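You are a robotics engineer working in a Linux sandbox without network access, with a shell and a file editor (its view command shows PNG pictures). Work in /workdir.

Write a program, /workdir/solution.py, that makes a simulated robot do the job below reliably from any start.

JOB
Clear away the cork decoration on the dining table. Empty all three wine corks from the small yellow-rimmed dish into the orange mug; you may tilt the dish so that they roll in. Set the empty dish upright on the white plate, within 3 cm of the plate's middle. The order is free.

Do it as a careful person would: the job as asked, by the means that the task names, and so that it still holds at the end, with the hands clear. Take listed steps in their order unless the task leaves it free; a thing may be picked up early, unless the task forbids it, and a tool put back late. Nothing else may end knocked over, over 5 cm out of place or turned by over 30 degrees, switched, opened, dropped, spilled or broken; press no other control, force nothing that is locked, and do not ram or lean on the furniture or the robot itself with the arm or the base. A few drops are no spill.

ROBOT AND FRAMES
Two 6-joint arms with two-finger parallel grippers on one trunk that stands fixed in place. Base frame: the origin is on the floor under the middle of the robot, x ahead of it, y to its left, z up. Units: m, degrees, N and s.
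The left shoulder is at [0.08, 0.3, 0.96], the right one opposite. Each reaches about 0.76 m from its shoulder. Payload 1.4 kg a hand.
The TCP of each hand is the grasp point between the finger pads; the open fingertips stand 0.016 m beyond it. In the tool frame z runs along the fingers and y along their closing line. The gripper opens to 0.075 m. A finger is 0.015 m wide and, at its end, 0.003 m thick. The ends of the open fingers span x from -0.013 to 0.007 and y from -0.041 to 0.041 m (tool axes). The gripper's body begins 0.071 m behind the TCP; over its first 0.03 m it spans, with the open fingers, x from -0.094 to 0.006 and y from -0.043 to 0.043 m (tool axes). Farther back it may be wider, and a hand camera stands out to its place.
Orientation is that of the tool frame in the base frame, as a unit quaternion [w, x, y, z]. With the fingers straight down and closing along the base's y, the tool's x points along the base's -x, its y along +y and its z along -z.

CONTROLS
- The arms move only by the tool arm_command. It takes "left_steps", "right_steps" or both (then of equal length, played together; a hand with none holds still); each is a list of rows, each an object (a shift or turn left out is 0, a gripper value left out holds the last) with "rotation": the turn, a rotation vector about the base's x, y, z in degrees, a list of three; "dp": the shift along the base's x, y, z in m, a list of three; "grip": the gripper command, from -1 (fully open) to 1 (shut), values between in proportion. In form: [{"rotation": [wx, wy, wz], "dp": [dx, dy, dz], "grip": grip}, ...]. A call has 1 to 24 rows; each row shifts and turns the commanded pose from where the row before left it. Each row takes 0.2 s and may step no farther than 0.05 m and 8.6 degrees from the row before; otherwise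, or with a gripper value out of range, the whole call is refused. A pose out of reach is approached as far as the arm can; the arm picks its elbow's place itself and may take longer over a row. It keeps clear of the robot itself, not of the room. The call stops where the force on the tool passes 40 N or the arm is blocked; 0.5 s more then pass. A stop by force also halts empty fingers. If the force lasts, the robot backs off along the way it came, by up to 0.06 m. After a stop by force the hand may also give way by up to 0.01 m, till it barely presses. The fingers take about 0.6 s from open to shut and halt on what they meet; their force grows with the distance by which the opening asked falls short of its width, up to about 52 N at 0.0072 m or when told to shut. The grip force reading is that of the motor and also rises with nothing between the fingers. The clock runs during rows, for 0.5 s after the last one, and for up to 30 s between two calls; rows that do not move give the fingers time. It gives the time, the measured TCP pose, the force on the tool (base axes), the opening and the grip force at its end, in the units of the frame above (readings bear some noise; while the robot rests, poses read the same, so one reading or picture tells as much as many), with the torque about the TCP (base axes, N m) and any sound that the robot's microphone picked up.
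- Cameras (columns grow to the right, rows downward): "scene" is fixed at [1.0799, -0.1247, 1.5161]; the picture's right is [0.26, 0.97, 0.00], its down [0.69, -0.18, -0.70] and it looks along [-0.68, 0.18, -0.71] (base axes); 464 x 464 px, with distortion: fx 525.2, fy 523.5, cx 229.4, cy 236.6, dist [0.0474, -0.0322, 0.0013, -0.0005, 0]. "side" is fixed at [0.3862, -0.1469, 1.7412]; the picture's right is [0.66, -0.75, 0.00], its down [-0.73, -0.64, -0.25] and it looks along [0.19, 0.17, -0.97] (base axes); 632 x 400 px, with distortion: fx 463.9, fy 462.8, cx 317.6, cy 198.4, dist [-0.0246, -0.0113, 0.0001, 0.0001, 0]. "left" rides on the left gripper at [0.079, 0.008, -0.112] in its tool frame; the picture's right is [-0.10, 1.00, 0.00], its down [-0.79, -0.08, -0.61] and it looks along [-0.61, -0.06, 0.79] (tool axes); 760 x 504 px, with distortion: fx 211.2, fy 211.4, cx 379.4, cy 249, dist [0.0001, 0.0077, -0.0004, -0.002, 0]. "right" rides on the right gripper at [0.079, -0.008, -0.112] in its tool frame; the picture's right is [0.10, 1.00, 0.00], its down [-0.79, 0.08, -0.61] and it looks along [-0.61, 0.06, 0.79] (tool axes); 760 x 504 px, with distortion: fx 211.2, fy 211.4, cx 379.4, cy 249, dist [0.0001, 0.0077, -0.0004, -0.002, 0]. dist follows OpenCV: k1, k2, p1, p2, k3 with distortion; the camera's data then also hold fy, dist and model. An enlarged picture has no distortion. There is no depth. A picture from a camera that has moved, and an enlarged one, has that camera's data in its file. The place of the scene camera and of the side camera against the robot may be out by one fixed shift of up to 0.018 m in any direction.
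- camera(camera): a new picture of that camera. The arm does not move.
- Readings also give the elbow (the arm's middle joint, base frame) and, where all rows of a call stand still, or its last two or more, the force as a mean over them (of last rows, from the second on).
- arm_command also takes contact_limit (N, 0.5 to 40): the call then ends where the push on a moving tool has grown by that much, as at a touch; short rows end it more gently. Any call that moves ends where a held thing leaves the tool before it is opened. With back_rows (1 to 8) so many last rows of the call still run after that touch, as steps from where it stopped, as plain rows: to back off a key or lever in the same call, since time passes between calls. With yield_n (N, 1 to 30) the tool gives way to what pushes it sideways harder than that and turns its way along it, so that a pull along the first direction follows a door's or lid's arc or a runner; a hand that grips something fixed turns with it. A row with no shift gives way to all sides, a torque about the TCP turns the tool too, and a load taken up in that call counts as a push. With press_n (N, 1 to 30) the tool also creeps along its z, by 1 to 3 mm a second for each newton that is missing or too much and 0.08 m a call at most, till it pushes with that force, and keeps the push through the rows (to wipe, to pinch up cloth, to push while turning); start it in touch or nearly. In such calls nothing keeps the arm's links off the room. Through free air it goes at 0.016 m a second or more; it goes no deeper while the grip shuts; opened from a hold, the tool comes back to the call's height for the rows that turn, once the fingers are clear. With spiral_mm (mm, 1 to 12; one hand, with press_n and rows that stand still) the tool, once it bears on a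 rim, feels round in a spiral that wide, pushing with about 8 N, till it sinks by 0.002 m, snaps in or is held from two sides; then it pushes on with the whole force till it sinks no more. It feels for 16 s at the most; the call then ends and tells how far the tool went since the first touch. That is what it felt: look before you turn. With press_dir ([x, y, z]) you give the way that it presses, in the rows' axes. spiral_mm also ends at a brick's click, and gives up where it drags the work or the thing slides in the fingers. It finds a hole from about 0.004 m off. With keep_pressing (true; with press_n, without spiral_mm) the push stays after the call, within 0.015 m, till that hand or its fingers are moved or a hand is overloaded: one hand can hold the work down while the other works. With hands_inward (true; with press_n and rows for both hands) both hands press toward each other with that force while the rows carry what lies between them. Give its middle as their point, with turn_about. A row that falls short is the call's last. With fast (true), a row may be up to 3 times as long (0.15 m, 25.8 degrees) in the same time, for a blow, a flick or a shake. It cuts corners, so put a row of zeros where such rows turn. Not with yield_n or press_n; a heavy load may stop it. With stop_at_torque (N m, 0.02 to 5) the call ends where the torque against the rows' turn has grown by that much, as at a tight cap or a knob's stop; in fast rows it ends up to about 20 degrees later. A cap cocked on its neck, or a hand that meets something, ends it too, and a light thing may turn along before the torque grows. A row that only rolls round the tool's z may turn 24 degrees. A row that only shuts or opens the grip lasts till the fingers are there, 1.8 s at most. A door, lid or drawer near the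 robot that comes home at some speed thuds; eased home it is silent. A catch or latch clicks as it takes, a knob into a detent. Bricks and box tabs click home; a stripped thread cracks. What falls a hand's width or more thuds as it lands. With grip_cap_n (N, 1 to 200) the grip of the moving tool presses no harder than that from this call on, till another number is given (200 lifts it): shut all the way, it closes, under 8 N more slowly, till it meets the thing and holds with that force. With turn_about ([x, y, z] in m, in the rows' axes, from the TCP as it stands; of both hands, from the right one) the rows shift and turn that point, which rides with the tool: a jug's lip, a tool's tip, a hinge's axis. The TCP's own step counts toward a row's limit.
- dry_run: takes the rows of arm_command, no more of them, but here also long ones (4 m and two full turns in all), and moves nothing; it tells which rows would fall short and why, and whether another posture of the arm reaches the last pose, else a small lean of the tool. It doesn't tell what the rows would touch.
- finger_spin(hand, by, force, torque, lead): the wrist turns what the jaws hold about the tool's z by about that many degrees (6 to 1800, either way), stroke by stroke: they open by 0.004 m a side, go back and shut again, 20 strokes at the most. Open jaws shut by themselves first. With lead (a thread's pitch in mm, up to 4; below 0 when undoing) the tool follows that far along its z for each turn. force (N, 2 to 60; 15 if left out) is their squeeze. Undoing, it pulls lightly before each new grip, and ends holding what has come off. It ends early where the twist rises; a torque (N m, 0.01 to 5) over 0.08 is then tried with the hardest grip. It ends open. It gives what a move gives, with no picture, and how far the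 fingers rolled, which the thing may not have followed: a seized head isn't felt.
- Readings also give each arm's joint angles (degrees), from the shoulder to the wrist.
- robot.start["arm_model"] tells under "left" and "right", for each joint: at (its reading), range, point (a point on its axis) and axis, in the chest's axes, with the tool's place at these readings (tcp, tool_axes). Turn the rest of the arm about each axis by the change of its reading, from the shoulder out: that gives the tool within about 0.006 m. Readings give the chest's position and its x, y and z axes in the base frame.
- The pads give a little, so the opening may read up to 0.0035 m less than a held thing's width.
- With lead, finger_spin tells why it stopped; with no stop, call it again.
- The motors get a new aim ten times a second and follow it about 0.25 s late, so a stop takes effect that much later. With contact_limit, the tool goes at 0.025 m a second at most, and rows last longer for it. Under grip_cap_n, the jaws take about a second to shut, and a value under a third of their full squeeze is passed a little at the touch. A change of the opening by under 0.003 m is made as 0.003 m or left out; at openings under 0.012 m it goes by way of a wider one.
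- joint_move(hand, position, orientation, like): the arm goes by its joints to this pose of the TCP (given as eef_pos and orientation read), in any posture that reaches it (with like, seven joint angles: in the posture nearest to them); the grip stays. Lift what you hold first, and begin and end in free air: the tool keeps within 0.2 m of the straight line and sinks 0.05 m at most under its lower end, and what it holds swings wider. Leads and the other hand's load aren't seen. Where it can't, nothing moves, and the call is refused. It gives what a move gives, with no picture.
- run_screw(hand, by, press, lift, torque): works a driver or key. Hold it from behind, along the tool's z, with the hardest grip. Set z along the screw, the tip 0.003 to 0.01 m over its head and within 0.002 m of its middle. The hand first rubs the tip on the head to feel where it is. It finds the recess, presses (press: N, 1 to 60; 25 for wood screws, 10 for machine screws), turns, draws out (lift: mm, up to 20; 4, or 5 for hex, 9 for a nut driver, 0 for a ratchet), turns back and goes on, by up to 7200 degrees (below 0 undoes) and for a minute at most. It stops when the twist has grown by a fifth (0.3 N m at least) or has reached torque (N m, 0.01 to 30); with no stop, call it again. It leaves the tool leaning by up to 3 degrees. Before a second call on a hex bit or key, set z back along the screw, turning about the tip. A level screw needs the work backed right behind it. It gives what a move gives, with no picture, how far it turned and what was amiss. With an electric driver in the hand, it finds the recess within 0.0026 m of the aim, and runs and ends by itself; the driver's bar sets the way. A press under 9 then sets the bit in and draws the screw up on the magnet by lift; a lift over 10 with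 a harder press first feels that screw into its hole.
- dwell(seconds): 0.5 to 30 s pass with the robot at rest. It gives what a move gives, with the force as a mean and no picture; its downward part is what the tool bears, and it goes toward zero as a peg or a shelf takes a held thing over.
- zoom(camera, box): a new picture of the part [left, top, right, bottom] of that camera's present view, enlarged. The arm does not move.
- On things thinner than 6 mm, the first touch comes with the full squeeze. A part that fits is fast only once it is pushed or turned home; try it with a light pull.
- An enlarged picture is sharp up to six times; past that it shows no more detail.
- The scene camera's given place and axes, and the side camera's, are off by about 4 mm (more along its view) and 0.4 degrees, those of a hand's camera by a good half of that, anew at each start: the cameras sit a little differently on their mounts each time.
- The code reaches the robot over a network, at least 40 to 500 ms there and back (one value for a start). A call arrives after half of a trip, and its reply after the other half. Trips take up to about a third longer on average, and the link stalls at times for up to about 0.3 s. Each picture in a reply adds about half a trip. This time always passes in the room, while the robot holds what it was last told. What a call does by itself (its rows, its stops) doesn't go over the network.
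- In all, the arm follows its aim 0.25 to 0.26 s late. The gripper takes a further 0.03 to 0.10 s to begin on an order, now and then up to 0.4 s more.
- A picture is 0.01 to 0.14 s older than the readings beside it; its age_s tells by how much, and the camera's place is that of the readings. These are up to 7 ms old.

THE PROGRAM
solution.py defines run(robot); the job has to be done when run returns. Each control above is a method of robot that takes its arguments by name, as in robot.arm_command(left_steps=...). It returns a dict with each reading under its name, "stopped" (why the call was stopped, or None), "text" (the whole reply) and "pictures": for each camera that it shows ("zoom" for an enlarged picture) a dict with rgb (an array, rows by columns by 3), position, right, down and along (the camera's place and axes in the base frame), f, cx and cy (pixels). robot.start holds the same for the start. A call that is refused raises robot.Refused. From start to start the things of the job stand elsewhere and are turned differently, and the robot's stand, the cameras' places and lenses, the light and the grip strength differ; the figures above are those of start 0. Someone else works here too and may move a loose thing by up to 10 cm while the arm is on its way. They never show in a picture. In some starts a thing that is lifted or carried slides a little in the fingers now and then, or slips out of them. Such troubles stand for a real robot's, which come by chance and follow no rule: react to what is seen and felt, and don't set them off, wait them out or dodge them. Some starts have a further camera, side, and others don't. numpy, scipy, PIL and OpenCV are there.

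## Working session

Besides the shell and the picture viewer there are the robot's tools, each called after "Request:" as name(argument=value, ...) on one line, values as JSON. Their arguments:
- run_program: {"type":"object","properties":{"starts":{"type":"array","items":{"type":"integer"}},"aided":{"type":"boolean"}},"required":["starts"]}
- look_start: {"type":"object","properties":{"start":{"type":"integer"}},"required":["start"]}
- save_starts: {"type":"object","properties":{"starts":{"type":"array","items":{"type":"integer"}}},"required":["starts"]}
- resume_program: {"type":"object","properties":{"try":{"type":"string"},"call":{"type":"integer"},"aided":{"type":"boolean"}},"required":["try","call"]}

Start 0 reads:
clock: 0.0
left_eef_pos: [0.3934, 0.3027, 0.8882]
left_orientation: [-0.008, 0.0, 1.0, 0.004]
left_ft_force: [-0.7, 0.5, 0.2]
left_moment: [0.03, 0.03, 0.0]
left_grip_width: 0.0751
left_grasp_force: 0.1
left_joint angles: [-0.2, 26.7, 0.0, 92.8, 61.5, 90.4, -0.2]
left_elbow: [0.1978, 0.301, 1.196]
right_eef_pos: [0.3978, -0.2998, 0.8845]
right_orientation: [0.002, -0.005, 1.0, -0.003]
right_ft_force: [0.3, 0.5, 0.0]
right_moment: [0.02, -0.01, 0.0]
right_grip_width: 0.0751
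right_grasp_force: 0.1
right_joint angles: [0.3, 26.8, 0.0, 93.3, 59.8, 90.4, -0.3]
right_elbow: [0.199, -0.299, 1.1959]
chest position: [-0.0, -0.0, 0.9601]
chest axes: [[1.0, 0.0, 0.0], [0.0, 1.0, 0.0], [0.0, 0.0, 1.0]]
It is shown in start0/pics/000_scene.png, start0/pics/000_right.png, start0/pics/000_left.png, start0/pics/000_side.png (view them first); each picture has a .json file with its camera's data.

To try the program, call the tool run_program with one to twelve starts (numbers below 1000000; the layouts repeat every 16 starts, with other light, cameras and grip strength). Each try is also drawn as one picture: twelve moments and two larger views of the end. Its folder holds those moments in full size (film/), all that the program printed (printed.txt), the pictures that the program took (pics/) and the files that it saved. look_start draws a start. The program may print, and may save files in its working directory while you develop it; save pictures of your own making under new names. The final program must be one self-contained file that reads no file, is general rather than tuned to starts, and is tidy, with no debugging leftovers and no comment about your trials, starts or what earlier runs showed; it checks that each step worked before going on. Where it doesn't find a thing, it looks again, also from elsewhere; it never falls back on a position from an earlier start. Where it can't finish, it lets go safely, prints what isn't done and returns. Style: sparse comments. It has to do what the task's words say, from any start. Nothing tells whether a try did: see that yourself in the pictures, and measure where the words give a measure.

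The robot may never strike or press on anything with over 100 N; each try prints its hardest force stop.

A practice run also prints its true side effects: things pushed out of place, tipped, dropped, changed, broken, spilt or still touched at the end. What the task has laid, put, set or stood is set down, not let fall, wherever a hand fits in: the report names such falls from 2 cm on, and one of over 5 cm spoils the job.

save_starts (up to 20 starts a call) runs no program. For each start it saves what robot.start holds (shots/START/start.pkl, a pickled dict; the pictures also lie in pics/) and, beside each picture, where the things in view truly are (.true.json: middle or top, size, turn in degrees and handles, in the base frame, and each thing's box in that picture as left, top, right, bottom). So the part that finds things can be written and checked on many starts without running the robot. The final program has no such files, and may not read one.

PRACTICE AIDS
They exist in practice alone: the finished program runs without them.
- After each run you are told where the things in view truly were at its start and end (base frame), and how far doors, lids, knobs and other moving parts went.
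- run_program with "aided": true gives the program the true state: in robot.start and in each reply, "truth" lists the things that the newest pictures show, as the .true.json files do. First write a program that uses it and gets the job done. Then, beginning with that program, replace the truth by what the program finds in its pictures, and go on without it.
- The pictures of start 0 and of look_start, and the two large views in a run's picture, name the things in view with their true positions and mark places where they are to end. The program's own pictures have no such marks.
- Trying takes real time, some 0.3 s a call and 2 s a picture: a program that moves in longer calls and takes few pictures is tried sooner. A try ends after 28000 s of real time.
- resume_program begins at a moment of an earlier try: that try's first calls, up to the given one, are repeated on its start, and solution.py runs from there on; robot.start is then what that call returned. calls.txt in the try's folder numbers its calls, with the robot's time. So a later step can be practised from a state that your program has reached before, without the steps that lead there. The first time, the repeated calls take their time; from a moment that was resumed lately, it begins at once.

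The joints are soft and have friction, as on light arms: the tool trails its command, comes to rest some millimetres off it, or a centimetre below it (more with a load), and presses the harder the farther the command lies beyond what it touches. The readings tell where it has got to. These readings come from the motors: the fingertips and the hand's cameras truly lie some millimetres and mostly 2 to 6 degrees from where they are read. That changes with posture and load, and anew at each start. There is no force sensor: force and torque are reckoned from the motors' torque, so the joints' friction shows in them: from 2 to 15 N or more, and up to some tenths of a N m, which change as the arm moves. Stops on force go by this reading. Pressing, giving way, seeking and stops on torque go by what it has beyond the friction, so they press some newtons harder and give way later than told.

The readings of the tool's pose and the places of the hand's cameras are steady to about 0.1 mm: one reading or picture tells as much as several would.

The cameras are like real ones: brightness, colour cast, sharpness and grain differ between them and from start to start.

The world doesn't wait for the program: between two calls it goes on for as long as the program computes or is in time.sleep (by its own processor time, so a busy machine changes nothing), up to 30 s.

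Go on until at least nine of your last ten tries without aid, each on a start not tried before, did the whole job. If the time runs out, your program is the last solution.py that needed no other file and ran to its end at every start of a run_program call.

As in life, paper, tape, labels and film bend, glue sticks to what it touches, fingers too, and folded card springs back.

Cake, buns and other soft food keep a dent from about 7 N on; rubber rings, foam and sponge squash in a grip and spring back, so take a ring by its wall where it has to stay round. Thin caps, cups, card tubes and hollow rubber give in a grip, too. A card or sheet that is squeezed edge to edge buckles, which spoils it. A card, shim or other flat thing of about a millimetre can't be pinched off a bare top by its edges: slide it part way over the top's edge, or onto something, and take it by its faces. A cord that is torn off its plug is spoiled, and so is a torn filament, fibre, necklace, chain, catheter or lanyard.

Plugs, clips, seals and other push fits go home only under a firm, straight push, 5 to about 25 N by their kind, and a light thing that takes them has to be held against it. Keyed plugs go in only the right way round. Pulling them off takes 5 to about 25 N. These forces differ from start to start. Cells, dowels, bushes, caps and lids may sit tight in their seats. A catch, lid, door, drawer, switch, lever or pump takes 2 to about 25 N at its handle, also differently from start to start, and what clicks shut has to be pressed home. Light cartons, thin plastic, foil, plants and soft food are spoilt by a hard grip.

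```bash
cd /workdir; ls -laR . | head -50; cat start0/pics/*.json; nproc; python3 -V; python3 -c "import cv2,scipy,numpy;print(cv2.__version__,scipy.__version__,numpy.__version__)"
```

```text
.:
total 16
drwxr-xr-x  4 agent agent 4096 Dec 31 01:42 .
drwxr-xr-x 22 root  root  4096 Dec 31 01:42 ..
drwxr-xr-x  2 agent agent 4096 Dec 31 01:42 pics
drwxr-xr-x  3 agent agent 4096 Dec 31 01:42 start0

./pics:
total 8
drwxr-xr-x 2 agent agent 4096 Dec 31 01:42 .
drwxr-xr-x 4 agent agent 4096 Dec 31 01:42 ..

./start0:
total 12
drwxr-xr-x 3 agent agent 4096 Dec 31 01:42 .
drwxr-xr-x 4 agent agent 4096 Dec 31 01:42 ..
drwxr-xr-x 2 agent agent 4096 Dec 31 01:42 pics

./start0/pics:
total 1672
drwxr-xr-x 2 agent agent   4096 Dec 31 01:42 .
drwxr-xr-x 3 agent agent   4096 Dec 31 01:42 ..
-rw-r--r-- 1 agent agent    277 Jan  1  1970 000_left.json
-rw-r--r-- 1 agent agent 548169 Jan  1  1970 000_left.png
-rw-r--r-- 1 agent agent    277 Jan  1  1970 000_right.json
-rw-r--r-- 1 agent agent 494952 Jan  1  1970 000_right.png
-rw-r--r-- 1 agent agent    274 Jan  1  1970 000_scene.json
-rw-r--r-- 1 agent agent 303318 Jan  1  1970 000_scene.png
-rw-r--r-- 1 agent agent    278 Jan  1  1970 000_side.json
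-rw-r--r-- 1 agent agent 334173 Jan  1  1970 000_side.png
{"position": [0.3164, 0.3098, 1.0018], "right": [0.0983, 0.9952, 0.0068], "down": [0.7971, -0.0828, 0.5981], "along": [0.5957, -0.0534, -0.8014], "f": 211.2, "cx": 379.4, "cy": 249.0, "fy": 211.4, "dist": [0.0001, 0.0077, -0.0004, -0.002, 0], "model": "radial", "age_s": 0.026}{"position": [0.3188, -0.308, 0.9959], "right": [-0.1067, 0.9942, -0.0064], "down": [0.7853, 0.0883, 0.6128], "along": [0.6099, 0.0604, -0.7902], "f": 211.2, "cx": 379.4, "cy": 249.0, "fy": 211.4, "dist": [0.0001, 0.0077, -0.0004, -0.002, 0], "model": "radial", "age_s": 0.018}{"position": [1.0799, -0.1247, 1.5161], "right": [0.2589, 0.9659, 0.0], "down": [0.6898, -0.1849, -0.7], "along": [-0.6761, 0.1813, -0.7142], "f": 525.2, "cx": 229.4, "cy": 236.6, "fy": 523.5, "dist": [0.0474, -0.0322, 0.0013, -0.0005, 0], "model": "radial", "age_s": 0.022}{"position": [0.3862, -0.1469, 1.7412], "right": [0.6586, -0.7525, 0.0], "down": [-0.7285, -0.6376, -0.2507], "along": [0.1886, 0.1651, -0.9681], "f": 463.9, "cx": 317.6, "cy": 198.4, "fy": 462.8, "dist": [-0.0246, -0.0113, 0.0001, 0.0001, 0], "model": "radial", "age_s": 0.035}2
Python 3.13.15
4.12.0 1.16.1 2.3.5
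```

View /workdir/start0/pics/000_scene.png

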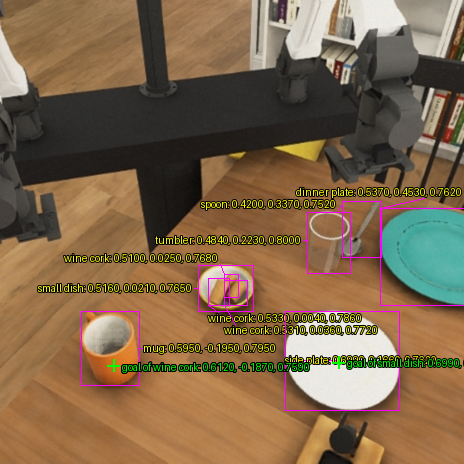

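View /workdir/start0/pics/000_right.png

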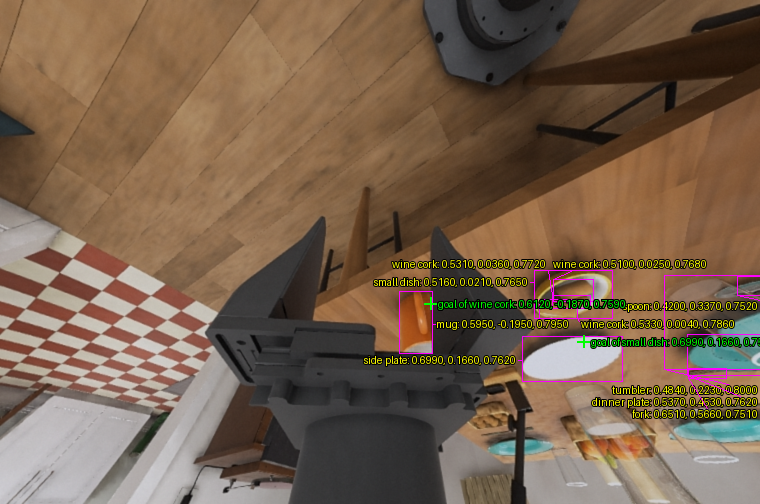

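View /workdir/start0/pics/000_left.png

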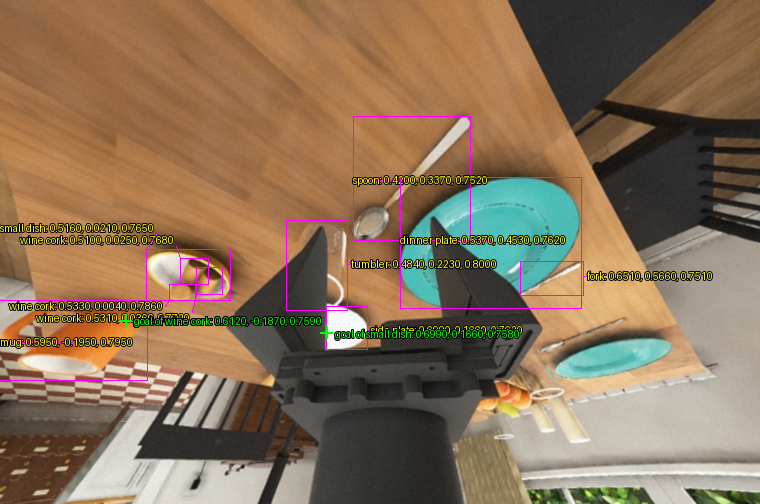

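View /workdir/start0/pics/000_side.png

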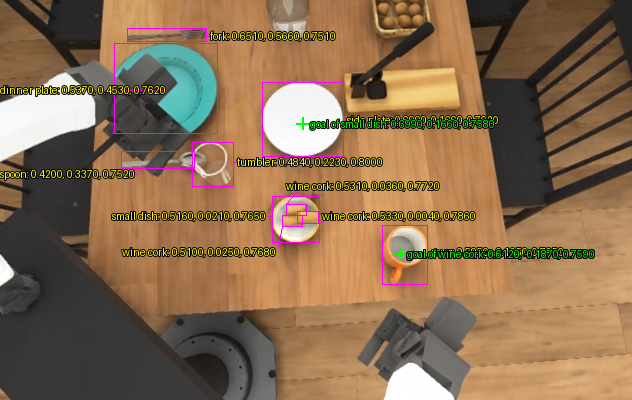

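Request:
save_starts(starts=[0,1,2,3,4,5,6,7,8,9,10,11,12,13,14,15])

```text
shots/0: start.pkl, pics/000_scene.true.json, pics/000_right.true.json, pics/000_left.true.json, pics/000_side.true.json
shots/1: start.pkl, pics/000_scene.true.json, pics/000_right.true.json, pics/000_left.true.json, pics/000_side.true.json
shots/2: start.pkl, pics/000_scene.true.json, pics/000_right.true.json, pics/000_left.true.json, pics/000_side.true.json
shots/3: start.pkl, pics/000_scene.true.json, pics/000_right.true.json, pics/000_left.true.json, pics/000_side.true.json
shots/4: start.pkl, pics/000_scene.true.json, pics/000_right.true.json, pics/000_left.true.json, pics/000_side.true.json
shots/5: start.pkl, pics/000_scene.true.json, pics/000_right.true.json, pics/000_left.true.json, pics/000_side.true.json
shots/6: start.pkl, pics/000_scene.true.json, pics/000_right.true.json, pics/000_left.true.json, pics/000_side.true.json
shots/7: start.pkl, pics/000_scene.true.json, pics/000_right.true.json, pics/000_left.true.json, pics/000_side.true.json
shots/8: start.pkl, pics/000_scene.true.json, pics/000_right.true.json, pics/000_left.true.json, pics/000_side.true.json
shots/9: start.pkl, pics/000_scene.true.json, pics/000_right.true.json, pics/000_left.true.json, pics/000_side.true.json
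shots/10: start.pkl, pics/000_scene.true.json, pics/000_right.true.json, pics/000_left.true.json, pics/000_side.true.json
shots/11: start.pkl, pics/000_scene.true.json, pics/000_right.true.json, pics/000_left.true.json, pics/000_side.true.json
shots/12: start.pkl, pics/000_scene.true.json, pics/000_right.true.json, pics/000_left.true.json, pics/000_side.true.json
shots/13: start.pkl, pics/000_scene.true.json, pics/000_right.true.json, pics/000_left.true.json, pics/000_side.true.json
shots/14: start.pkl, pics/000_scene.true.json, pics/000_right.true.json, pics/000_left.true.json, pics/000_side.true.json
shots/15: start.pkl, pics/000_scene.true.json, pics/000_right.true.json, pics/000_left.true.json, pics/000_side.true.json
```

```bash
cd /workdir; ls shots/0 shots/0/pics; cat shots/0/pics/000_scene.true.json; echo; python3 -c "
import pickle
s=pickle.load(open('shots/0/start.pkl','rb'))
for k,v in s.items():
    if k=='pictures':
        for c,p in v.items(): print(c,{a:(b if a!='rgb' else b.shape) for a,b in p.items()})
    else: print(k,':',v)
"
```

```text
shots/0:
pics
start.pkl

shots/0/pics:
000_left.json
000_left.png
000_left.true.json
000_right.json
000_right.png
000_right.true.json
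000_scene.json
000_scene.png
000_scene.true.json
000_side.json
000_side.png
000_side.true.json
{"time_s": 0.0, "things": [{"name": "wine cork", "centre": [0.51, 0.025, 0.768], "size": [0.023, 0.023, 0.042], "yaw": 43.0, "tilt": 90, "foot_top_z": [0.755, 0.782], "box": [224, 274, 238, 297]}, {"name": "mug", "centre": [0.595, -0.195, 0.795], "size": [0.115, 0.076, 0.09], "yaw": -156.0, "tilt": 0, "foot_top_z": [0.75, 0.84], "handles": [[0.548, -0.215, 0.801]], "box": [81, 311, 139, 385]}, {"name": "wine cork", "centre": [0.533, 0.004, 0.786], "size": [0.023, 0.023, 0.042], "yaw": 53.0, "tilt": 124, "foot_top_z": [0.763, 0.809], "box": [208, 278, 229, 305]}, {"name": "wine cork", "centre": [0.531, 0.036, 0.772], "size": [0.023, 0.023, 0.042], "yaw": 43.0, "tilt": 90, "foot_top_z": [0.759, 0.784], "box": [224, 280, 247, 305]}, {"name": "small dish", "centre": [0.516, 0.021, 0.765], "size": [0.1, 0.098, 0.03], "yaw": 45.0, "tilt": 0, "foot_top_z": [0.75, 0.78], "box": [198, 265, 253, 311]}, {"name": "side plate", "centre": [0.699, 0.166, 0.762], "size": [0.18, 0.18, 0.024], "yaw": 46.0, "tilt": 0, "foot_top_z": [0.75, 0.774], "box": [285, 311, 399, 410]}, {"name": "spoon", "centre": [0.42, 0.337, 0.752], "size": [0.034, 0.188, 0.005], "yaw": -135.0, "tilt": 0, "foot_top_z": [0.75, 0.755], "box": [342, 201, 381, 257]}, {"name": "tumbler", "centre": [0.484, 0.223, 0.8], "size": [0.07, 0.068, 0.1], "yaw": 45.0, "tilt": 0, "foot_top_z": [0.75, 0.85], "box": [307, 212, 350, 273]}, {"name": "dinner plate", "centre": [0.537, 0.453, 0.762], "size": [0.25, 0.25, 0.024], "yaw": 45.0, "tilt": 0, "foot_top_z": [0.75, 0.774], "box": [380, 208, 468, 305]}, {"name": "fork", "centre": [0.651, 0.566, 0.751], "size": [0.024, 0.19, 0.003], "yaw": -135.0, "tilt": 0, "foot_top_z": [0.75, 0.753]}]}
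stopped : None
text : clock: 0.0
left_eef_pos: [0.3934, 0.3027, 0.8882]
left_orientation: [-0.008, 0.0, 1.0, 0.004]
left_ft_force: [-0.7, 0.5, 0.2]
left_moment: [0.03, 0.03, 0.0]
left_grip_width: 0.0751
left_grasp_force: 0.1
left_joint angles: [-0.2, 26.7, 0.0, 92.8, 61.5, 90.4, -0.2]
left_elbow: [0.1978, 0.301, 1.196]
right_eef_pos: [0.3978, -0.2998, 0.8845]
right_orientation: [0.002, -0.005, 1.0, -0.003]
right_ft_force: [0.3, 0.5, 0.0]
right_moment: [0.02, -0.01, 0.0]
right_grip_width: 0.0751
right_grasp_force: 0.1
right_joint angles: [0.3, 26.8, 0.0, 93.3, 59.8, 90.4, -0.3]
right_elbow: [0.199, -0.299, 1.1959]
chest position: [-0.0, -0.0, 0.9601]
chest axes: [[1.0, 0.0, 0.0], [0.0, 1.0, 0.0], [0.0, 0.0, 1.0]]
clock : 0.0
left_eef_pos : [0.3934, 0.3027, 0.8882]
left_orientation : [-0.008, 0.0, 1.0, 0.004]
left_ft_force : [-0.7, 0.5, 0.2]
left_moment : [0.03, 0.03, 0.0]
left_grip_width : 0.0751
left_grasp_force : 0.1
left_joint angles : [-0.2, 26.7, 0.0, 92.8, 61.5, 90.4, -0.2]
left_elbow : [0.1978, 0.301, 1.196]
right_eef_pos : [0.3978, -0.2998, 0.8845]
right_orientation : [0.002, -0.005, 1.0, -0.003]
right_ft_force : [0.3, 0.5, 0.0]
right_moment : [0.02, -0.01, 0.0]
right_grip_width : 0.0751
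right_grasp_force : 0.1
right_joint angles : [0.3, 26.8, 0.0, 93.3, 59.8, 90.4, -0.3]
right_elbow : [0.199, -0.299, 1.1959]
chest position : [-0.0, -0.0, 0.9601]
chest axes : [[1.0, 0.0, 0.0], [0.0, 1.0, 0.0], [0.0, 0.0, 1.0]]
scene {'position': array([ 1.0799, -0.1247,  1.5161]), 'right': array([0.2589, 0.9659, 0.    ]), 'down': array([ 0.6898, -0.1849, -0.7   ]), 'along': array([-0.6761,  0.1813, -0.7142]), 'f': 525.2, 'cx': 229.4, 'cy': 236.6, 'fy': 523.5, 'dist': array([ 0.0474, -0.0322,  0.0013, -0.0005,  0.    ]), 'model': 'radial', 'age_s': 0.022, 'rgb': (464, 464, 3)}
right {'position': array([ 0.3188, -0.308 ,  0.9959]), 'right': array([-0.1067,  0.9942, -0.0064]), 'down': array([0.7853, 0.0883, 0.6128]), 'along': array([ 0.6099,  0.0604, -0.7902]), 'f': 211.2, 'cx': 379.4, 'cy': 249.0, 'fy': 211.4, 'dist': array([ 0.0001,  0.0077, -0.0004, -0.002 ,  0.    ]), 'model': 'radial', 'age_s': 0.018, 'rgb': (504, 760, 3)}
left {'position': array([0.3164, 0.3098, 1.0018]), 'right': array([0.0983, 0.9952, 0.0068]), 'down': array([ 0.7971, -0.0828,  0.5981]), 'along': array([ 0.5957, -0.0534, -0.8014]), 'f': 211.2, 'cx': 379.4, 'cy': 249.0, 'fy': 211.4, 'dist': array([ 0.0001,  0.0077, -0.0004, -0.002 ,  0.    ]), 'model': 'radial', 'age_s': 0.026, 'rgb': (504, 760, 3)}
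side {'position': array([ 0.3862, -0.1469,  1.7412]), 'right': array([ 0.6586, -0.7525,  0.    ]), 'down': array([-0.7285, -0.6376, -0.2507]), 'along': array([ 0.1886,  0.1651, -0.9681]), 'f': 463.9, 'cx': 317.6, 'cy': 198.4, 'fy': 462.8, 'dist': array([-0.0246, -0.0113,  0.0001,  0.0001,  0.    ]), 'model': 'radial', 'age_s': 0.035, 'rgb': (400, 632, 3)}
arm_model : {'left': {'at': [-0.23, 26.66, 0.0, 92.78, 61.47, 90.42, -0.25], 'range': [[-148.0, 173.0], [-88.0, 118.0], [0.0, 0.0], [2.0, 175.0], [-88.0, 88.0], [2.0, 178.0], [-118.0, 118.0]], 'point': [[0.06, 0.3, -0.0409], [0.08, 0.3001, 0.0], [0.08, 0.3001, 0.0], [0.1984, 0.3005, 0.2359], [0.4413, 0.3015, 0.1678], [0.4796, 0.3016, 0.0932], [0.4396, 0.3017, 0.0585]], 'axis': [[0.0, 0.0, -1.0], [-0.0039, 1.0, 0.0], [0.0, 0.0, 0.0], [-0.0039, 1.0, 0.0], [-0.0039, 1.0, 0.0], [0.9999, 0.0039, -0.0157], [0.0158, -0.0072, 0.9999]], 'slides': [False, False, False, False, False, False, False], 'tcp': [0.3935, 0.3027, -0.0718], 'tool_axes': [[-0.9999, 0.0004, 0.0158], [0.0005, 1.0, 0.0072], [-0.0158, 0.0072, -0.9999]]}, 'right': {'at': [0.28, 26.8, 0.0, 93.25, 59.78, 90.44, -0.27], 'range': [[-148.0, 173.0], [-88.0, 118.0], [0.0, 0.0], [2.0, 175.0], [-88.0, 88.0], [2.0, 178.0], [-118.0, 118.0]], 'point': [[0.06, -0.3, -0.0409], [0.08, -0.2999, 0.0], [0.08, -0.2999, 0.0], [0.199, -0.2993, 0.2356], [0.4411, -0.2981, 0.1649], [0.4809, -0.2979, 0.091], [0.4415, -0.2984, 0.0556]], 'axis': [[0.0, 0.0, 1.0], [-0.0049, 1.0, 0.0], [0.0, 0.0, 0.0], [-0.0049, 1.0, 0.0], [-0.0049, 1.0, 0.0], [-1.0, -0.0049, -0.003], [0.003, -0.0077, -1.0]], 'slides': [False, False, False, False, False, False, False], 'tcp': [0.3979, -0.2998, -0.0755], 'tool_axes': [[-1.0, -0.0096, -0.0029], [-0.0096, 0.9999, -0.0078], [0.003, -0.0077, -1.0]]}}
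```

```bash
cd /workdir; python3 -c "
import pickle,json,numpy as np,glob
from PIL import Image
ims=[]
for i in range(16):
    s=pickle.load(open(f'shots/{i}/start.pkl','rb'))
    P=s['pictures']
    print(i,list(P),P['scene']['position'],P['scene']['along'],P['scene']['rgb'].shape,P['scene']['f'], P['side']['position'] if 'side' in P else None, s['left_eef_pos'],s['right_eef_pos'],s['chest position'] if 'chest position' in s else '')
    T={}
    for f in glob.glob(f'shots/{i}/pics/*.true.json'):
        d=json.load(open(f))
        for t in (d if isinstance(d,list) else d.get('things',d)):
            T[json.dumps({k:v for k,v in t.items() if k!='box'})]=1
    for t in T: print('    ',t)
" | head -120
```

```text
0 ['scene', 'right', 'left', 'side'] [ 1.0799 -0.1247  1.5161] [-0.6761  0.1813 -0.7142] (464, 464, 3) 525.2 [ 0.3862 -0.1469  1.7412] [0.3934, 0.3027, 0.8882] [0.3978, -0.2998, 0.8845] [-0.0, -0.0, 0.9601]
     {"name": "wine cork", "centre": [0.51, 0.025, 0.768], "size": [0.023, 0.023, 0.042], "yaw": 43.0, "tilt": 90, "foot_top_z": [0.755, 0.782]}
     {"name": "mug", "centre": [0.595, -0.195, 0.795], "size": [0.115, 0.076, 0.09], "yaw": -156.0, "tilt": 0, "foot_top_z": [0.75, 0.84], "handles": [[0.548, -0.215, 0.801]]}
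     {"name": "wine cork", "centre": [0.533, 0.004, 0.786], "size": [0.023, 0.023, 0.042], "yaw": 53.0, "tilt": 124, "foot_top_z": [0.763, 0.809]}
     {"name": "wine cork", "centre": [0.531, 0.036, 0.772], "size": [0.023, 0.023, 0.042], "yaw": 43.0, "tilt": 90, "foot_top_z": [0.759, 0.784]}
     {"name": "small dish", "centre": [0.516, 0.021, 0.765], "size": [0.1, 0.098, 0.03], "yaw": 45.0, "tilt": 0, "foot_top_z": [0.75, 0.78]}
     {"name": "side plate", "centre": [0.699, 0.166, 0.762], "size": [0.18, 0.18, 0.024], "yaw": 46.0, "tilt": 0, "foot_top_z": [0.75, 0.774]}
     {"name": "spoon", "centre": [0.42, 0.337, 0.752], "size": [0.034, 0.188, 0.005], "yaw": -135.0, "tilt": 0, "foot_top_z": [0.75, 0.755]}
     {"name": "tumbler", "centre": [0.484, 0.223, 0.8], "size": [0.07, 0.068, 0.1], "yaw": 45.0, "tilt": 0, "foot_top_z": [0.75, 0.85]}
     {"name": "dinner plate", "centre": [0.537, 0.453, 0.762], "size": [0.25, 0.25, 0.024], "yaw": 45.0, "tilt": 0, "foot_top_z": [0.75, 0.774]}
     {"name": "fork", "centre": [0.651, 0.566, 0.751], "size": [0.024, 0.19, 0.003], "yaw": -135.0, "tilt": 0, "foot_top_z": [0.75, 0.753]}
1 ['scene', 'right', 'left', 'side'] [1.0407 0.2883 1.455 ] [-0.7108 -0.2858 -0.6427] (464, 464, 3) 534.1 [ 0.3517 -0.1688  1.7271] [0.2831, 0.1752, 1.0317] [0.3978, -0.3026, 0.8844] [-0.0, -0.0002, 0.96]
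     {"name": "wine cork", "centre": [0.475, 0.061, 0.768], "size": [0.023, 0.023, 0.042], "yaw": 43.0, "tilt": 90, "foot_top_z": [0.755, 0.782]}
     {"name": "mug", "centre": [0.498, -0.113, 0.795], "size": [0.115, 0.076, 0.09], "yaw": 156.0, "tilt": 0, "foot_top_z": [0.75, 0.84], "handles": [[0.452, -0.092, 0.801]]}
     {"name": "wine cork", "centre": [0.498, 0.039, 0.786], "size": [0.023, 0.023, 0.042], "yaw": 53.0, "tilt": 124, "foot_top_z": [0.763, 0.809]}
     {"name": "wine cork", "centre": [0.496, 0.071, 0.772], "size": [0.023, 0.023, 0.042], "yaw": 43.0, "tilt": 90, "foot_top_z": [0.759, 0.784]}
     {"name": "small dish", "centre": [0.481, 0.057, 0.765], "size": [0.1, 0.098, 0.03], "yaw": 45.0, "tilt": 0, "foot_top_z": [0.75, 0.78]}
     {"name": "side plate", "centre": [0.588, 0.197, 0.762], "size": [0.18, 0.18, 0.024], "yaw": 48.0, "tilt": 0, "foot_top_z": [0.75, 0.774]}
     {"name": "tumbler", "centre": [0.449, 0.258, 0.8], "size": [0.07, 0.068, 0.1], "yaw": 45.0, "tilt": 0, "foot_top_z": [0.75, 0.85]}
     {"name": "spoon", "centre": [0.385, 0.372, 0.752], "size": [0.034, 0.188, 0.005], "yaw": -135.0, "tilt": 0, "foot_top_z": [0.75, 0.755]}
2 ['scene', 'right', 'left', 'side'] [ 1.4101 -0.1733  1.6523] [-0.7543  0.2606 -0.6026] (464, 464, 3) 626.1 [0.5178 0.0148 1.7949] [0.2799, 0.1813, 1.031] [0.3977, -0.3003, 0.8847] [0.0002, -0.0, 0.9601]
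     {"name": "wine cork", "centre": [0.475, 0.061, 0.768], "size": [0.023, 0.023, 0.042], "yaw": 43.0, "tilt": 90, "foot_top_z": [0.755, 0.782]}
     {"name": "mug", "centre": [0.549, -0.044, 0.795], "size": [0.115, 0.076, 0.09], "yaw": -157.0, "tilt": 0, "foot_top_z": [0.75, 0.84], "handles": [[0.502, -0.064, 0.801]]}
     {"name": "wine cork", "centre": [0.498, 0.039, 0.786], "size": [0.023, 0.023, 0.042], "yaw": 53.0, "tilt": 124, "foot_top_z": [0.763, 0.809]}
     {"name": "wine cork", "centre": [0.496, 0.071, 0.772], "size": [0.023, 0.023, 0.042], "yaw": 43.0, "tilt": 90, "foot_top_z": [0.759, 0.784]}
     {"name": "small dish", "centre": [0.481, 0.057, 0.765], "size": [0.1, 0.098, 0.03], "yaw": 45.0, "tilt": 0, "foot_top_z": [0.75, 0.78]}
     {"name": "side plate", "centre": [0.653, 0.235, 0.762], "size": [0.18, 0.18, 0.024], "yaw": 127.0, "tilt": 0, "foot_top_z": [0.75, 0.774]}
     {"name": "tumbler", "centre": [0.449, 0.258, 0.8], "size": [0.07, 0.068, 0.1], "yaw": 45.0, "tilt": 0, "foot_top_z": [0.75, 0.85]}
     {"name": "spoon", "centre": [0.385, 0.372, 0.752], "size": [0.034, 0.188, 0.005], "yaw": -135.0, "tilt": 0, "foot_top_z": [0.75, 0.755]}
3 ['scene', 'right', 'left', 'side'] [ 1.191  -0.1493  1.374 ] [-0.826   0.2237 -0.5174] (464, 464, 3) 463.4 [0.375  0.145  1.7781] [0.294, 0.16, 1.0305] [0.397, -0.2997, 0.8844] [0.0001, 0.0, 0.96]
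     {"name": "wine cork", "centre": [0.475, 0.061, 0.768], "size": [0.023, 0.023, 0.042], "yaw": 43.0, "tilt": 90, "foot_top_z": [0.755, 0.782]}
     {"name": "mug", "centre": [0.57, -0.108, 0.795], "size": [0.115, 0.076, 0.09], "yaw": 133.0, "tilt": 0, "foot_top_z": [0.75, 0.84], "handles": [[0.536, -0.071, 0.801]]}
     {"name": "wine cork", "centre": [0.498, 0.039, 0.786], "size": [0.023, 0.023, 0.042], "yaw": 53.0, "tilt": 124, "foot_top_z": [0.763, 0.809]}
     {"name": "wine cork", "centre": [0.496, 0.071, 0.772], "size": [0.023, 0.023, 0.042], "yaw": 43.0, "tilt": 90, "foot_top_z": [0.759, 0.784]}
     {"name": "small dish", "centre": [0.481, 0.057, 0.765], "size": [0.1, 0.098, 0.03], "yaw": 45.0, "tilt": 0, "foot_top_z": [0.75, 0.78]}
     {"name": "side plate", "centre": [0.636, 0.221, 0.762], "size": [0.18, 0.18, 0.024], "yaw": 146.0, "tilt": 0, "foot_top_z": [0.75, 0.774]}
     {"name": "tumbler", "centre": [0.449, 0.258, 0.8], "size": [0.07, 0.068, 0.1], "yaw": 45.0, "tilt": 0, "foot_top_z": [0.75, 0.85]}
     {"name": "spoon", "centre": [0.385, 0.372, 0.752], "size": [0.034, 0.188, 0.005], "yaw": -135.0, "tilt": 0, "foot_top_z": [0.75, 0.755]}
4 ['scene', 'right', 'left', 'side'] [1.0412 0.2107 1.5138] [-0.6971 -0.0853 -0.7119] (464, 464, 3) 584.0 [ 0.4298 -0.1743  1.7371] [0.3195, 0.2303, 1.0308] [0.2548, -0.0995, 1.0305] [0.0001, 0.0, 0.9602]
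     {"name": "wine cork", "centre": [0.475, 0.06, 0.768], "size": [0.023, 0.023, 0.042], "yaw": 43.0, "tilt": 90, "foot_top_z": [0.755, 0.782]}
     {"name": "mug", "centre": [0.404, -0.047, 0.795], "size": [0.115, 0.076, 0.09], "yaw": 126.0, "tilt": 0, "foot_top_z": [0.75, 0.84], "handles": [[0.374, -0.006, 0.801]]}
     {"name": "wine cork", "centre": [0.498, 0.039, 0.786], "size": [0.023, 0.023, 0.042], "yaw": 53.0, "tilt": 124, "foot_top_z": [0.763, 0.809]}
     {"name": "wine cork", "centre": [0.496, 0.071, 0.772], "size": [0.023, 0.023, 0.042], "yaw": 43.0, "tilt": 90, "foot_top_z": [0.759, 0.784]}
     {"name": "small dish", "centre": [0.481, 0.056, 0.765], "size": [0.1, 0.098, 0.03], "yaw": 45.0, "tilt": 0, "foot_top_z": [0.75, 0.78]}
     {"name": "side plate", "centre": [0.642, 0.229, 0.762], "size": [0.18, 0.18, 0.024], "yaw": 148.0, "tilt": 0, "foot_top_z": [0.75, 0.774]}
     {"name": "tumbler", "centre": [0.449, 0.258, 0.8], "size": [0.07, 0.068, 0.1], "yaw": 45.0, "tilt": 0, "foot_top_z": [0.75, 0.85]}
     {"name": "spoon", "centre": [0.385, 0.372, 0.752], "size": [0.034, 0.188, 0.005], "yaw": -135.0, "tilt": 0, "foot_top_z": [0.75, 0.755]}
     {"name": "dinner plate", "centre": [0.502, 0.488, 0.762], "size": [0.25, 0.25, 0.024], "yaw": 45.0, "tilt": 0, "foot_top_z": [0.75, 0.774]}
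5 ['scene', 'right', 'left', 'side'] [1.1912 0.2108 1.9503] [-0.6056 -0.0237 -0.7954] (464, 464, 3) 626.1 [ 0.5725 -0.0347  1.8091] [0.3105, 0.2391, 1.031] [0.398, -0.2969, 0.8848] [0.0001, 0.0, 0.96]
     {"name": "wine cork", "centre": [0.475, 0.131, 0.768], "size": [0.023, 0.023, 0.042], "yaw": 43.0, "tilt": 90, "foot_top_z": [0.755, 0.782]}
     {"name": "mug", "centre": [0.436, -0.011, 0.795], "size": [0.115, 0.076, 0.09], "yaw": -83.0, "tilt": 0, "foot_top_z": [0.75, 0.84], "handles": [[0.442, -0.061, 0.801]]}
     {"name": "wine cork", "centre": [0.498, 0.11, 0.786], "size": [0.023, 0.023, 0.042], "yaw": 53.0, "tilt": 124, "foot_top_z": [0.763, 0.809]}
     {"name": "wine cork", "centre": [0.496, 0.142, 0.772], "size": [0.023, 0.023, 0.042], "yaw": 43.0, "tilt": 90, "foot_top_z": [0.759, 0.784]}
     {"name": "small dish", "centre": [0.481, 0.127, 0.765], "size": [0.1, 0.098, 0.03], "yaw": 45.0, "tilt": 0, "foot_top_z": [0.75, 0.78]}
     {"name": "side plate", "centre": [0.656, 0.305, 0.762], "size": [0.18, 0.18, 0.024], "yaw": 122.0, "tilt": 0, "foot_top_z": [0.75, 0.774]}
     {"name": "tumbler", "centre": [0.449, 0.329, 0.8], "size": [0.07, 0.068, 0.1], "yaw": 45.0, "tilt": 0, "foot_top_z": [0.75, 0.85]}
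     {"name": "spoon", "centre": [0.385, 0.443, 0.752], "size": [0.034, 0.188, 0.005], "yaw": -135.0, "tilt": 0, "foot_top_z": [0.75, 0.755]}
6 ['scene', 'right', 'left', 'side'] [ 1.0957 -0.2396  1.4404] [-0.6878  0.3232 -0.6499] (464, 464, 3) 501.2 [0.2576 0.0443 1.7333] [0.3077, 0.2996, 1.0303] [0.2537, -0.1023, 1.0308] [-0.0, -0.0001, 0.96]
     {"name": "wine cork", "centre": [0.545, -0.01, 0.768], "size": [0.023, 0.023, 0.042], "yaw": 43.0, "tilt": 90, "foot_top_z": [0.755, 0.782]}
     {"name": "mug", "centre": [0.621, -0.184, 0.795], "size": [0.115, 0.076, 0.09], "yaw": 79.0, "tilt": 0, "foot_top_z": [0.75, 0.84], "handles": [[0.631, -0.135, 0.801]]}
     {"name": "wine cork", "centre": [0.569, -0.031, 0.786], "size": [0.023, 0.023, 0.042], "yaw": 53.0, "tilt": 124, "foot_top_z": [0.763, 0.809]}
     {"name": "wine cork", "centre": [0.567, 0.0, 0.772], "size": [0.023, 0.023, 0.042], "yaw": 43.0, "tilt": 90, "foot_top_z": [0.759, 0.784]}
     {"name": "small dish", "centre": [0.552, -0.014, 0.765], "size": [0.1, 0.098, 0.03], "yaw": 45.0, "tilt": 0, "foot_top_z": [0.75, 0.78]}
     {"name": "side plate", "centre": [0.709, 0.152, 0.762], "size": [0.18, 0.18, 0.024], "yaw": 146.0, "tilt": 0, "foot_top_z": [0.75, 0.774]}
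     {"name": "spoon", "centre": [0.455, 0.301, 0.752], "size": [0.034, 0.188, 0.005], "yaw": -135.0, "tilt": 0, "foot_top_z": [0.75, 0.755]}
     {"name": "tumbler", "centre": [0.52, 0.187, 0.8], "size": [0.07, 0.068, 0.1], "yaw": 45.0, "tilt": 0, "foot_top_z": [0.75, 0.85]}
     {"name": "dinner plate", "centre": [0.573, 0.417, 0.762], "size": [0.25, 0.25, 0.024], "yaw": 45.0, "tilt": 0, "foot_top_z": [0.75, 0.774]}
7 ['scene', 'right', 'left', 'side'] [ 0.6677 -0.4423  1.5876] [-0.2648  0.5623 -0.7834] (464, 464, 3) 530.2 [0.3572 0.0685 2.1359] [0.294, 0.1553, 1.0309] [0.3994, -0.3005, 0.8848] [-0.0001, 0.0003, 0.9599]
     {"name": "wine cork", "centre": [0.51, 0.096, 0.768], "size": [0.023, 0.023, 0.042], "yaw": 43.0, "tilt": 90, "foot_top_z": [0.755, 0.782]}
     {"name": "mug", "centre": [0.487, -0.044, 0.795], "size": [0.115, 0.076, 0.09], "yaw": -55.0, "tilt": 0, "foot_top_z": [0.75, 0.84], "handles": [[0.516, -0.085, 0.801]]}
     {"name": "wine cork", "centre": [0.533, 0.075, 0.786], "size": [0.023, 0.023, 0.042], "yaw": 53.0, "tilt": 124, "foot_top_z": [0.763, 0.809]}
     {"name": "wine cork", "centre": [0.531, 0.106, 0.772], "size": [0.023, 0.023, 0.042], "yaw": 43.0, "tilt": 90, "foot_top_z": [0.759, 0.784]}
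     {"name": "small dish", "centre": [0.516, 0.092, 0.765], "size": [0.1, 0.098, 0.03], "yaw": 45.0, "tilt": 0, "foot_top_z": [0.75, 0.78]}
     {"name": "side plate", "centre": [0.652, 0.253, 0.762], "size": [0.18, 0.18, 0.024], "yaw": 134.0, "tilt": 0, "foot_top_z": [0.75, 0.774]}
     {"name": "tumbler", "centre": [0.484, 0.293, 0.8], "size": [0.07, 0.068, 0.1], "yaw": 45.0, "tilt": 0, "foot_top_z": [0.75, 0.85]}
     {"name": "spoon", "centre": [0.42, 0.407, 0.752], "size": [0.034, 0.188, 0.005], "yaw": -135.0, "tilt": 0, "foot_top_z": [0.75, 0.755]}
8 ['scene', 'right', 'left', 'side'] [1.0372 0.3745 1.4393] [-0.6939 -0.3489 -0.6299] (464, 464, 3) 522.6 [ 0.5493 -0.1217  1.7486] [0.284, 0.175, 1.0314] [0.3978, -0.3007, 0.8849] [0.0002, 0.0, 0.9599]
     {"name": "wine cork", "centre": [0.439, 0.096, 0.768], "size": [0.023, 0.023, 0.042], "yaw": 43.0, "tilt": 90, "foot_top_z": [0.755, 0.782]}
     {"name": "mug", "centre": [0.511, -0.06, 0.795], "size": [0.115, 0.076, 0.09], "yaw": 126.0, "tilt": 0, "foot_top_z": [0.75, 0.84], "handles": [[0.482, -0.019, 0.801]]}
     {"name": "wine cork", "centre": [0.463, 0.075, 0.786], "size": [0.023, 0.023, 0.042], "yaw": 53.0, "tilt": 124, "foot_top_z": [0.763, 0.809]}
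     {"name": "wine cork", "centre": [0.461, 0.106, 0.772], "size": [0.023, 0.023, 0.042], "yaw": 43.0, "tilt": 90, "foot_top_z": [0.759, 0.784]}
     {"name": "small dish", "centre": [0.446, 0.092, 0.765], "size": [0.1, 0.098, 0.03], "yaw": 45.0, "tilt": 0, "foot_top_z": [0.75, 0.78]}
     {"name": "side plate", "centre": [0.594, 0.221, 0.762], "size": [0.18, 0.18, 0.024], "yaw": -49.0, "tilt": 0, "foot_top_z": [0.75, 0.774]}
     {"name": "tumbler", "centre": [0.414, 0.293, 0.8], "size": [0.07, 0.068, 0.1], "yaw": 45.0, "tilt": 0, "foot_top_z": [0.75, 0.85]}
     {"name": "spoon", "centre": [0.349, 0.407, 0.752], "size": [0.034, 0.188, 0.005], "yaw": -135.0, "tilt": 0, "foot_top_z": [0.75, 0.755]}
9 ['scene', 'right', 'left', 'side'] [ 1.0861 -0.0698  1.4743] [-0.7453  0.1043 -0.6586] (464, 464, 3) 553.7 [ 0.5375 -0.1896  1.72  ] [0.2521, 0.1055, 1.0317] [0.2493, -0.1175, 1.0311] [0.0, -0.0001, 0.9599]
     {"name": "wine cork", "centre": [0.51, 0.025, 0.768], "size": [0.023, 0.023, 0.042], "yaw": 43.0, "tilt": 90, "foot_top_z": [0.755, 0.782]}
     {"name": "mug", "centre": [0.574, -0.179, 0.795], "size": [0.115, 0.076, 0.09], "yaw": 54.0, "tilt": 0, "foot_top_z": [0.75, 0.84], "handles": [[0.604, -0.138, 0.801]]}
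     {"name": "wine cork", "centre": [0.533, 0.004, 0.786], "size": [0.023, 0.023, 0.042], "yaw": 53.0, "tilt": 124, "foot_top_z": [0.763, 0.809]}
     {"name": "wine cork", "centre": [0.531, 0.035, 0.772], "size": [0.023, 0.023, 0.042], "yaw": 43.0, "tilt": 90, "foot_top_z": [0.759, 0.784]}
     {"name": "small dish", "centre": [0.516, 0.021, 0.765], "size": [0.1, 0.098, 0.03], "yaw": 45.0, "tilt": 0, "foot_top_z": [0.75, 0.78]}
     {"name": "side plate", "centre": [0.636, 0.133, 0.762], "size": [0.18, 0.18, 0.024], "yaw": 143.0, "tilt": 0, "foot_top_z": [0.75, 0.774]}
     {"name": "tumbler", "centre": [0.484, 0.223, 0.8], "size": [0.07, 0.068, 0.1], "yaw": 45.0, "tilt": 0, "foot_top_z": [0.75, 0.85]}
     {"name": "spoon", "centre": [0.42, 0.336, 0.752], "size": [0.034, 0.188, 0.005], "yaw": -135.0, "tilt": 0, "foot_top_z": [0.75, 0.755]}
10 ['scene', 'right', 'left', 'side'] [1.2768 0.0441 1.852 ] [-0.648   0.0089 -0.7616] (464, 464, 3) 626.1 [0.4294 0.1305 1.7758] [0.2457, 0.1174, 1.031] [0.3978, -0.3028, 0.8847] [0.0, 0.0001, 0.9598]
     {"name": "wine cork", "centre": [0.51, 0.025, 0.768], "size": [0.023, 0.023, 0.042], "yaw": 43.0, "tilt": 90, "foot_top_z": [0.755, 0.782]}
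     {"name": "mug", "centre": [0.587, -0.156, 0.795], "size": [0.115, 0.076, 0.09], "yaw": 136.0, "tilt": 0, "foot_top_z": [0.75, 0.84], "handles": [[0.551, -0.121, 0.801]]}
     {"name": "wine cork", "centre": [0.533, 0.004, 0.786], "size": [0.023, 0.023, 0.042], "yaw": 53.0, "tilt": 124, "foot_top_z": [0.763, 0.809]}
     {"name": "wine cork", "centre": [0.531, 0.036, 0.772], "size": [0.023, 0.023, 0.042], "yaw": 43.0, "tilt": 90, "foot_top_z": [0.759, 0.784]}
     {"name": "small dish", "centre": [0.516, 0.021, 0.765], "size": [0.1, 0.098, 0.03], "yaw": 45.0, "tilt": 0, "foot_top_z": [0.75, 0.78]}
     {"name": "side plate", "centre": [0.675, 0.202, 0.762], "size": [0.18, 0.18, 0.024], "yaw": -137.0, "tilt": 0, "foot_top_z": [0.75, 0.774]}
     {"name": "tumbler", "centre": [0.484, 0.223, 0.8], "size": [0.07, 0.068, 0.1], "yaw": 45.0, "tilt": 0, "foot_top_z": [0.75, 0.85]}
     {"name": "spoon", "centre": [0.42, 0.337, 0.752], "size": [0.034, 0.188, 0.005], "yaw": -135.0, "tilt": 0, "foot_top_z": [0.75, 0.755]}
11 ['scene', 'right', 'left', 'side'] [1.0278 0.3587 1.423 ] [-0.662  -0.4128 -0.6257] (464, 464, 3) 526.9 [ 0.5108 -0.2612  1.7067] [0.2893, 0.1691, 1.0313] [0.3976, -0.2991, 0.8845] [0.0002, -0.0001, 0.9599]
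     {"name": "wine cork", "centre": [0.475, 0.061, 0.768], "size": [0.023, 0.023, 0.042], "yaw": 43.0, "tilt": 90, "foot_top_z": [0.755, 0.782]}
     {"name": "mug", "centre": [0.583, -0.121, 0.795], "size": [0.115, 0.076, 0.09], "yaw": 86.0, "tilt": 0, "foot_top_z": [0.75, 0.84], "handles": [[0.586, -0.07, 0.801]]}
     {"name": "wine cork", "centre": [0.498, 0.039, 0.786], "size": [0.023, 0.023, 0.042], "yaw": 53.0, "tilt": 124, "foot_top_z": [0.763, 0.809]}
     {"name": "wine cork", "centre": [0.496, 0.071, 0.772], "size": [0.023, 0.023, 0.042], "yaw": 43.0, "tilt": 90, "foot_top_z": [0.759, 0.784]}
     {"name": "small dish", "centre": [0.481, 0.057, 0.765], "size": [0.1, 0.098, 0.03], "yaw": 45.0, "tilt": 0, "foot_top_z": [0.75, 0.78]}
     {"name": "side plate", "centre": [0.59, 0.17, 0.762], "size": [0.18, 0.18, 0.024], "yaw": -43.0, "tilt": 0, "foot_top_z": [0.75, 0.774]}
     {"name": "tumbler", "centre": [0.449, 0.258, 0.8], "size": [0.07, 0.068, 0.1], "yaw": 45.0, "tilt": 0, "foot_top_z": [0.75, 0.85]}
     {"name": "spoon", "centre": [0.385, 0.372, 0.752], "size": [0.034, 0.188, 0.005], "yaw": -135.0, "tilt": 0, "foot_top_z": [0.75, 0.755]}
12 ['scene', 'right', 'left', 'side'] [ 1.1104 -0.0199  1.3895] [-0.8289  0.0499 -0.5571] (464, 464, 3) 499.8 [0.4067 0.201  1.7444] [0.2768, 0.187, 1.0307] [0.3946, -0.2998, 0.8841] [0.0001, -0.0001, 0.9603]
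     {"name": "wine cork", "centre": [0.475, 0.061, 0.768], "size": [0.023, 0.023, 0.042], "yaw": 43.0, "tilt": 90, "foot_top_z": [0.755, 0.782]}
     {"name": "mug", "centre": [0.535, -0.073, 0.795], "size": [0.115, 0.076, 0.09], "yaw": 139.0, "tilt": 0, "foot_top_z": [0.75, 0.84], "handles": [[0.497, -0.04, 0.801]]}
     {"name": "wine cork", "centre": [0.498, 0.039, 0.786], "size": [0.023, 0.023, 0.042], "yaw": 53.0, "tilt": 124, "foot_top_z": [0.763, 0.809]}
     {"name": "wine cork", "centre": [0.496, 0.071, 0.772], "size": [0.023, 0.023, 0.042], "yaw": 43.0, "tilt": 90, "foot_top_z": [0.759, 0.784]}
     {"name": "small dish", "centre": [0.481, 0.057, 0.765], "size": [0.1, 0.098, 0.03], "yaw": 45.0, "tilt": 0, "foot_top_z": [0.75, 0.78]}
     {"name": "side plate", "centre": [0.583, 0.177, 0.762], "size": [0.18, 0.18, 0.024], "yaw": -42.0, "tilt": 0, "foot_top_z": [0.75, 0.774]}
     {"name": "tumbler", "centre": [0.449, 0.258, 0.8], "size": [0.07, 0.068, 0.1], "yaw": 45.0, "tilt": 0, "foot_top_z": [0.75, 0.85]}
```

```bash
cd /workdir; cat > tools.py <<'E'
import pickle,json,glob,numpy as np
from PIL import Image
def load(i): return pickle.load(open(f'/workdir/shots/{i}/start.pkl','rb'))
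def truth(i):
    T={}
    for f in sorted(glob.glob(f'/workdir/shots/{i}/pics/*.true.json')):
        for t in json.load(open(f))['things']:
            T[(t['name'],tuple(t['centre']))]=t
    return list(T.values())
def tget(i,name):
    r=[t for t in truth(i) if t['name']==name]
    return r[0] if r else None
def sheet(ims,cols,path,cell=None):
    ims=[Image.fromarray(x) if isinstance(x,np.ndarray) else x for x in ims]
    if cell:
        ims=[x.resize((int(x.width*min(cell[0]/x.width,cell[1]/x.height)),int(x.height*min(cell[0]/x.width,cell[1]/x.height))),Image.LANCZOS) for x in ims]
    w=max(x.width for x in ims);h=max(x.height for x in ims)
    rows=(len(ims)+cols-1)//cols
    S=Image.new('RGB',(w*cols,h*rows))
    for k,x in enumerate(ims): S.paste(x,((k%cols)*w,(k//cols)*h))
    S.save(path)
E
python3 -c "
from tools import *
sheet([load(i)['pictures']['scene']['rgb'] for i in range(16)],4,'pics/scene.png')
sheet([load(i)['pictures']['side']['rgb'] for i in range(16) if 'side' in load(i)['pictures']],4,'pics/side.png',(480,310))
for i in range(16):
    s=load(i)
    print(i,list(s['pictures']),*[ (n,tget(i,n)['centre'][:2]) for n in ['small dish','mug','side plate','tumbler']],tget(i,'mug')['yaw'], s['left_orientation'],s['right_orientation'])
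"
```

```text
0 ['scene', 'right', 'left', 'side'] ('small dish', [0.516, 0.021]) ('mug', [0.595, -0.195]) ('side plate', [0.699, 0.166]) ('tumbler', [0.484, 0.223]) -156.0 [-0.008, 0.0, 1.0, 0.004] [0.002, -0.005, 1.0, -0.003]
1 ['scene', 'right', 'left', 'side'] ('small dish', [0.481, 0.057]) ('mug', [0.498, -0.113]) ('side plate', [0.588, 0.197]) ('tumbler', [0.449, 0.258]) 156.0 [-0.001, 0.0, 1.0, -0.005] [0.002, -0.001, 1.0, -0.003]
2 ['scene', 'right', 'left', 'side'] ('small dish', [0.481, 0.057]) ('mug', [0.549, -0.044]) ('side plate', [0.653, 0.235]) ('tumbler', [0.449, 0.258]) -157.0 [0.0, 0.002, 1.0, 0.002] [0.002, 0.0, 1.0, 0.003]
3 ['scene', 'right', 'left', 'side'] ('small dish', [0.481, 0.057]) ('mug', [0.57, -0.108]) ('side plate', [0.636, 0.221]) ('tumbler', [0.449, 0.258]) 133.0 [0.003, 0.002, 1.0, 0.002] [0.0, -0.004, 1.0, -0.003]
4 ['scene', 'right', 'left', 'side'] ('small dish', [0.481, 0.056]) ('mug', [0.404, -0.047]) ('side plate', [0.642, 0.229]) ('tumbler', [0.449, 0.258]) 126.0 [0.003, 0.004, 1.0, 0.003] [0.003, -0.001, 1.0, -0.001]
5 ['scene', 'right', 'left', 'side'] ('small dish', [0.481, 0.127]) ('mug', [0.436, -0.011]) ('side plate', [0.656, 0.305]) ('tumbler', [0.449, 0.329]) -83.0 [-0.008, 0.002, 1.0, -0.002] [0.003, -0.005, 1.0, 0.004]
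6 ['scene', 'right', 'left', 'side'] ('small dish', [0.552, -0.014]) ('mug', [0.621, -0.184]) ('side plate', [0.709, 0.152]) ('tumbler', [0.52, 0.187]) 79.0 [0.003, 0.003, 1.0, -0.001] [0.003, -0.001, 1.0, 0.0]
7 ['scene', 'right', 'left', 'side'] ('small dish', [0.516, 0.092]) ('mug', [0.487, -0.044]) ('side plate', [0.652, 0.253]) ('tumbler', [0.484, 0.293]) -55.0 [0.002, 0.002, 1.0, -0.006] [0.004, -0.004, 1.0, -0.003]
8 ['scene', 'right', 'left', 'side'] ('small dish', [0.446, 0.092]) ('mug', [0.511, -0.06]) ('side plate', [0.594, 0.221]) ('tumbler', [0.414, 0.293]) 126.0 [-0.001, -0.001, 1.0, -0.004] [0.003, 0.0, 1.0, 0.003]
9 ['scene', 'right', 'left', 'side'] ('small dish', [0.516, 0.021]) ('mug', [0.574, -0.179]) ('side plate', [0.636, 0.133]) ('tumbler', [0.484, 0.223]) 54.0 [0.003, 0.001, 1.0, -0.002] [0.01, 0.0, 1.0, 0.005]
10 ['scene', 'right', 'left', 'side'] ('small dish', [0.516, 0.021]) ('mug', [0.587, -0.156]) ('side plate', [0.675, 0.202]) ('tumbler', [0.484, 0.223]) 136.0 [-0.001, 0.002, 1.0, -0.003] [0.003, 0.0, 1.0, -0.003]
11 ['scene', 'right', 'left', 'side'] ('small dish', [0.481, 0.057]) ('mug', [0.583, -0.121]) ('side plate', [0.59, 0.17]) ('tumbler', [0.449, 0.258]) 86.0 [0.003, 0.001, 1.0, 0.002] [0.002, -0.005, 1.0, -0.003]
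12 ['scene', 'right', 'left', 'side'] ('small dish', [0.481, 0.057]) ('mug', [0.535, -0.073]) ('side plate', [0.583, 0.177]) ('tumbler', [0.449, 0.258]) 139.0 [0.0, 0.002, 1.0, 0.002] [-0.006, -0.005, 1.0, -0.004]
13 ['scene', 'right', 'left', 'side'] ('small dish', [0.481, 0.056]) ('mug', [0.564, -0.156]) ('side plate', [0.619, 0.163]) ('tumbler', [0.449, 0.258]) -126.0 [-0.002, 0.003, 1.0, -0.002] [0.003, 0.0, 1.0, 0.001]
14 ['scene', 'right', 'left', 'side'] ('small dish', [0.481, 0.057]) ('mug', [0.542, -0.113]) ('side plate', [0.655, 0.248]) ('tumbler', [0.449, 0.258]) -101.0 [0.001, 0.003, 1.0, 0.003] [0.004, -0.004, 1.0, -0.002]
15 ['scene', 'right', 'left', 'side'] ('small dish', [0.446, 0.092]) ('mug', [0.551, -0.109]) ('side plate', [0.566, 0.225]) ('tumbler', [0.414, 0.293]) 175.0 [0.004, 0.001, 1.0, 0.0] [-0.001, -0.003, 1.0, -0.003]
```

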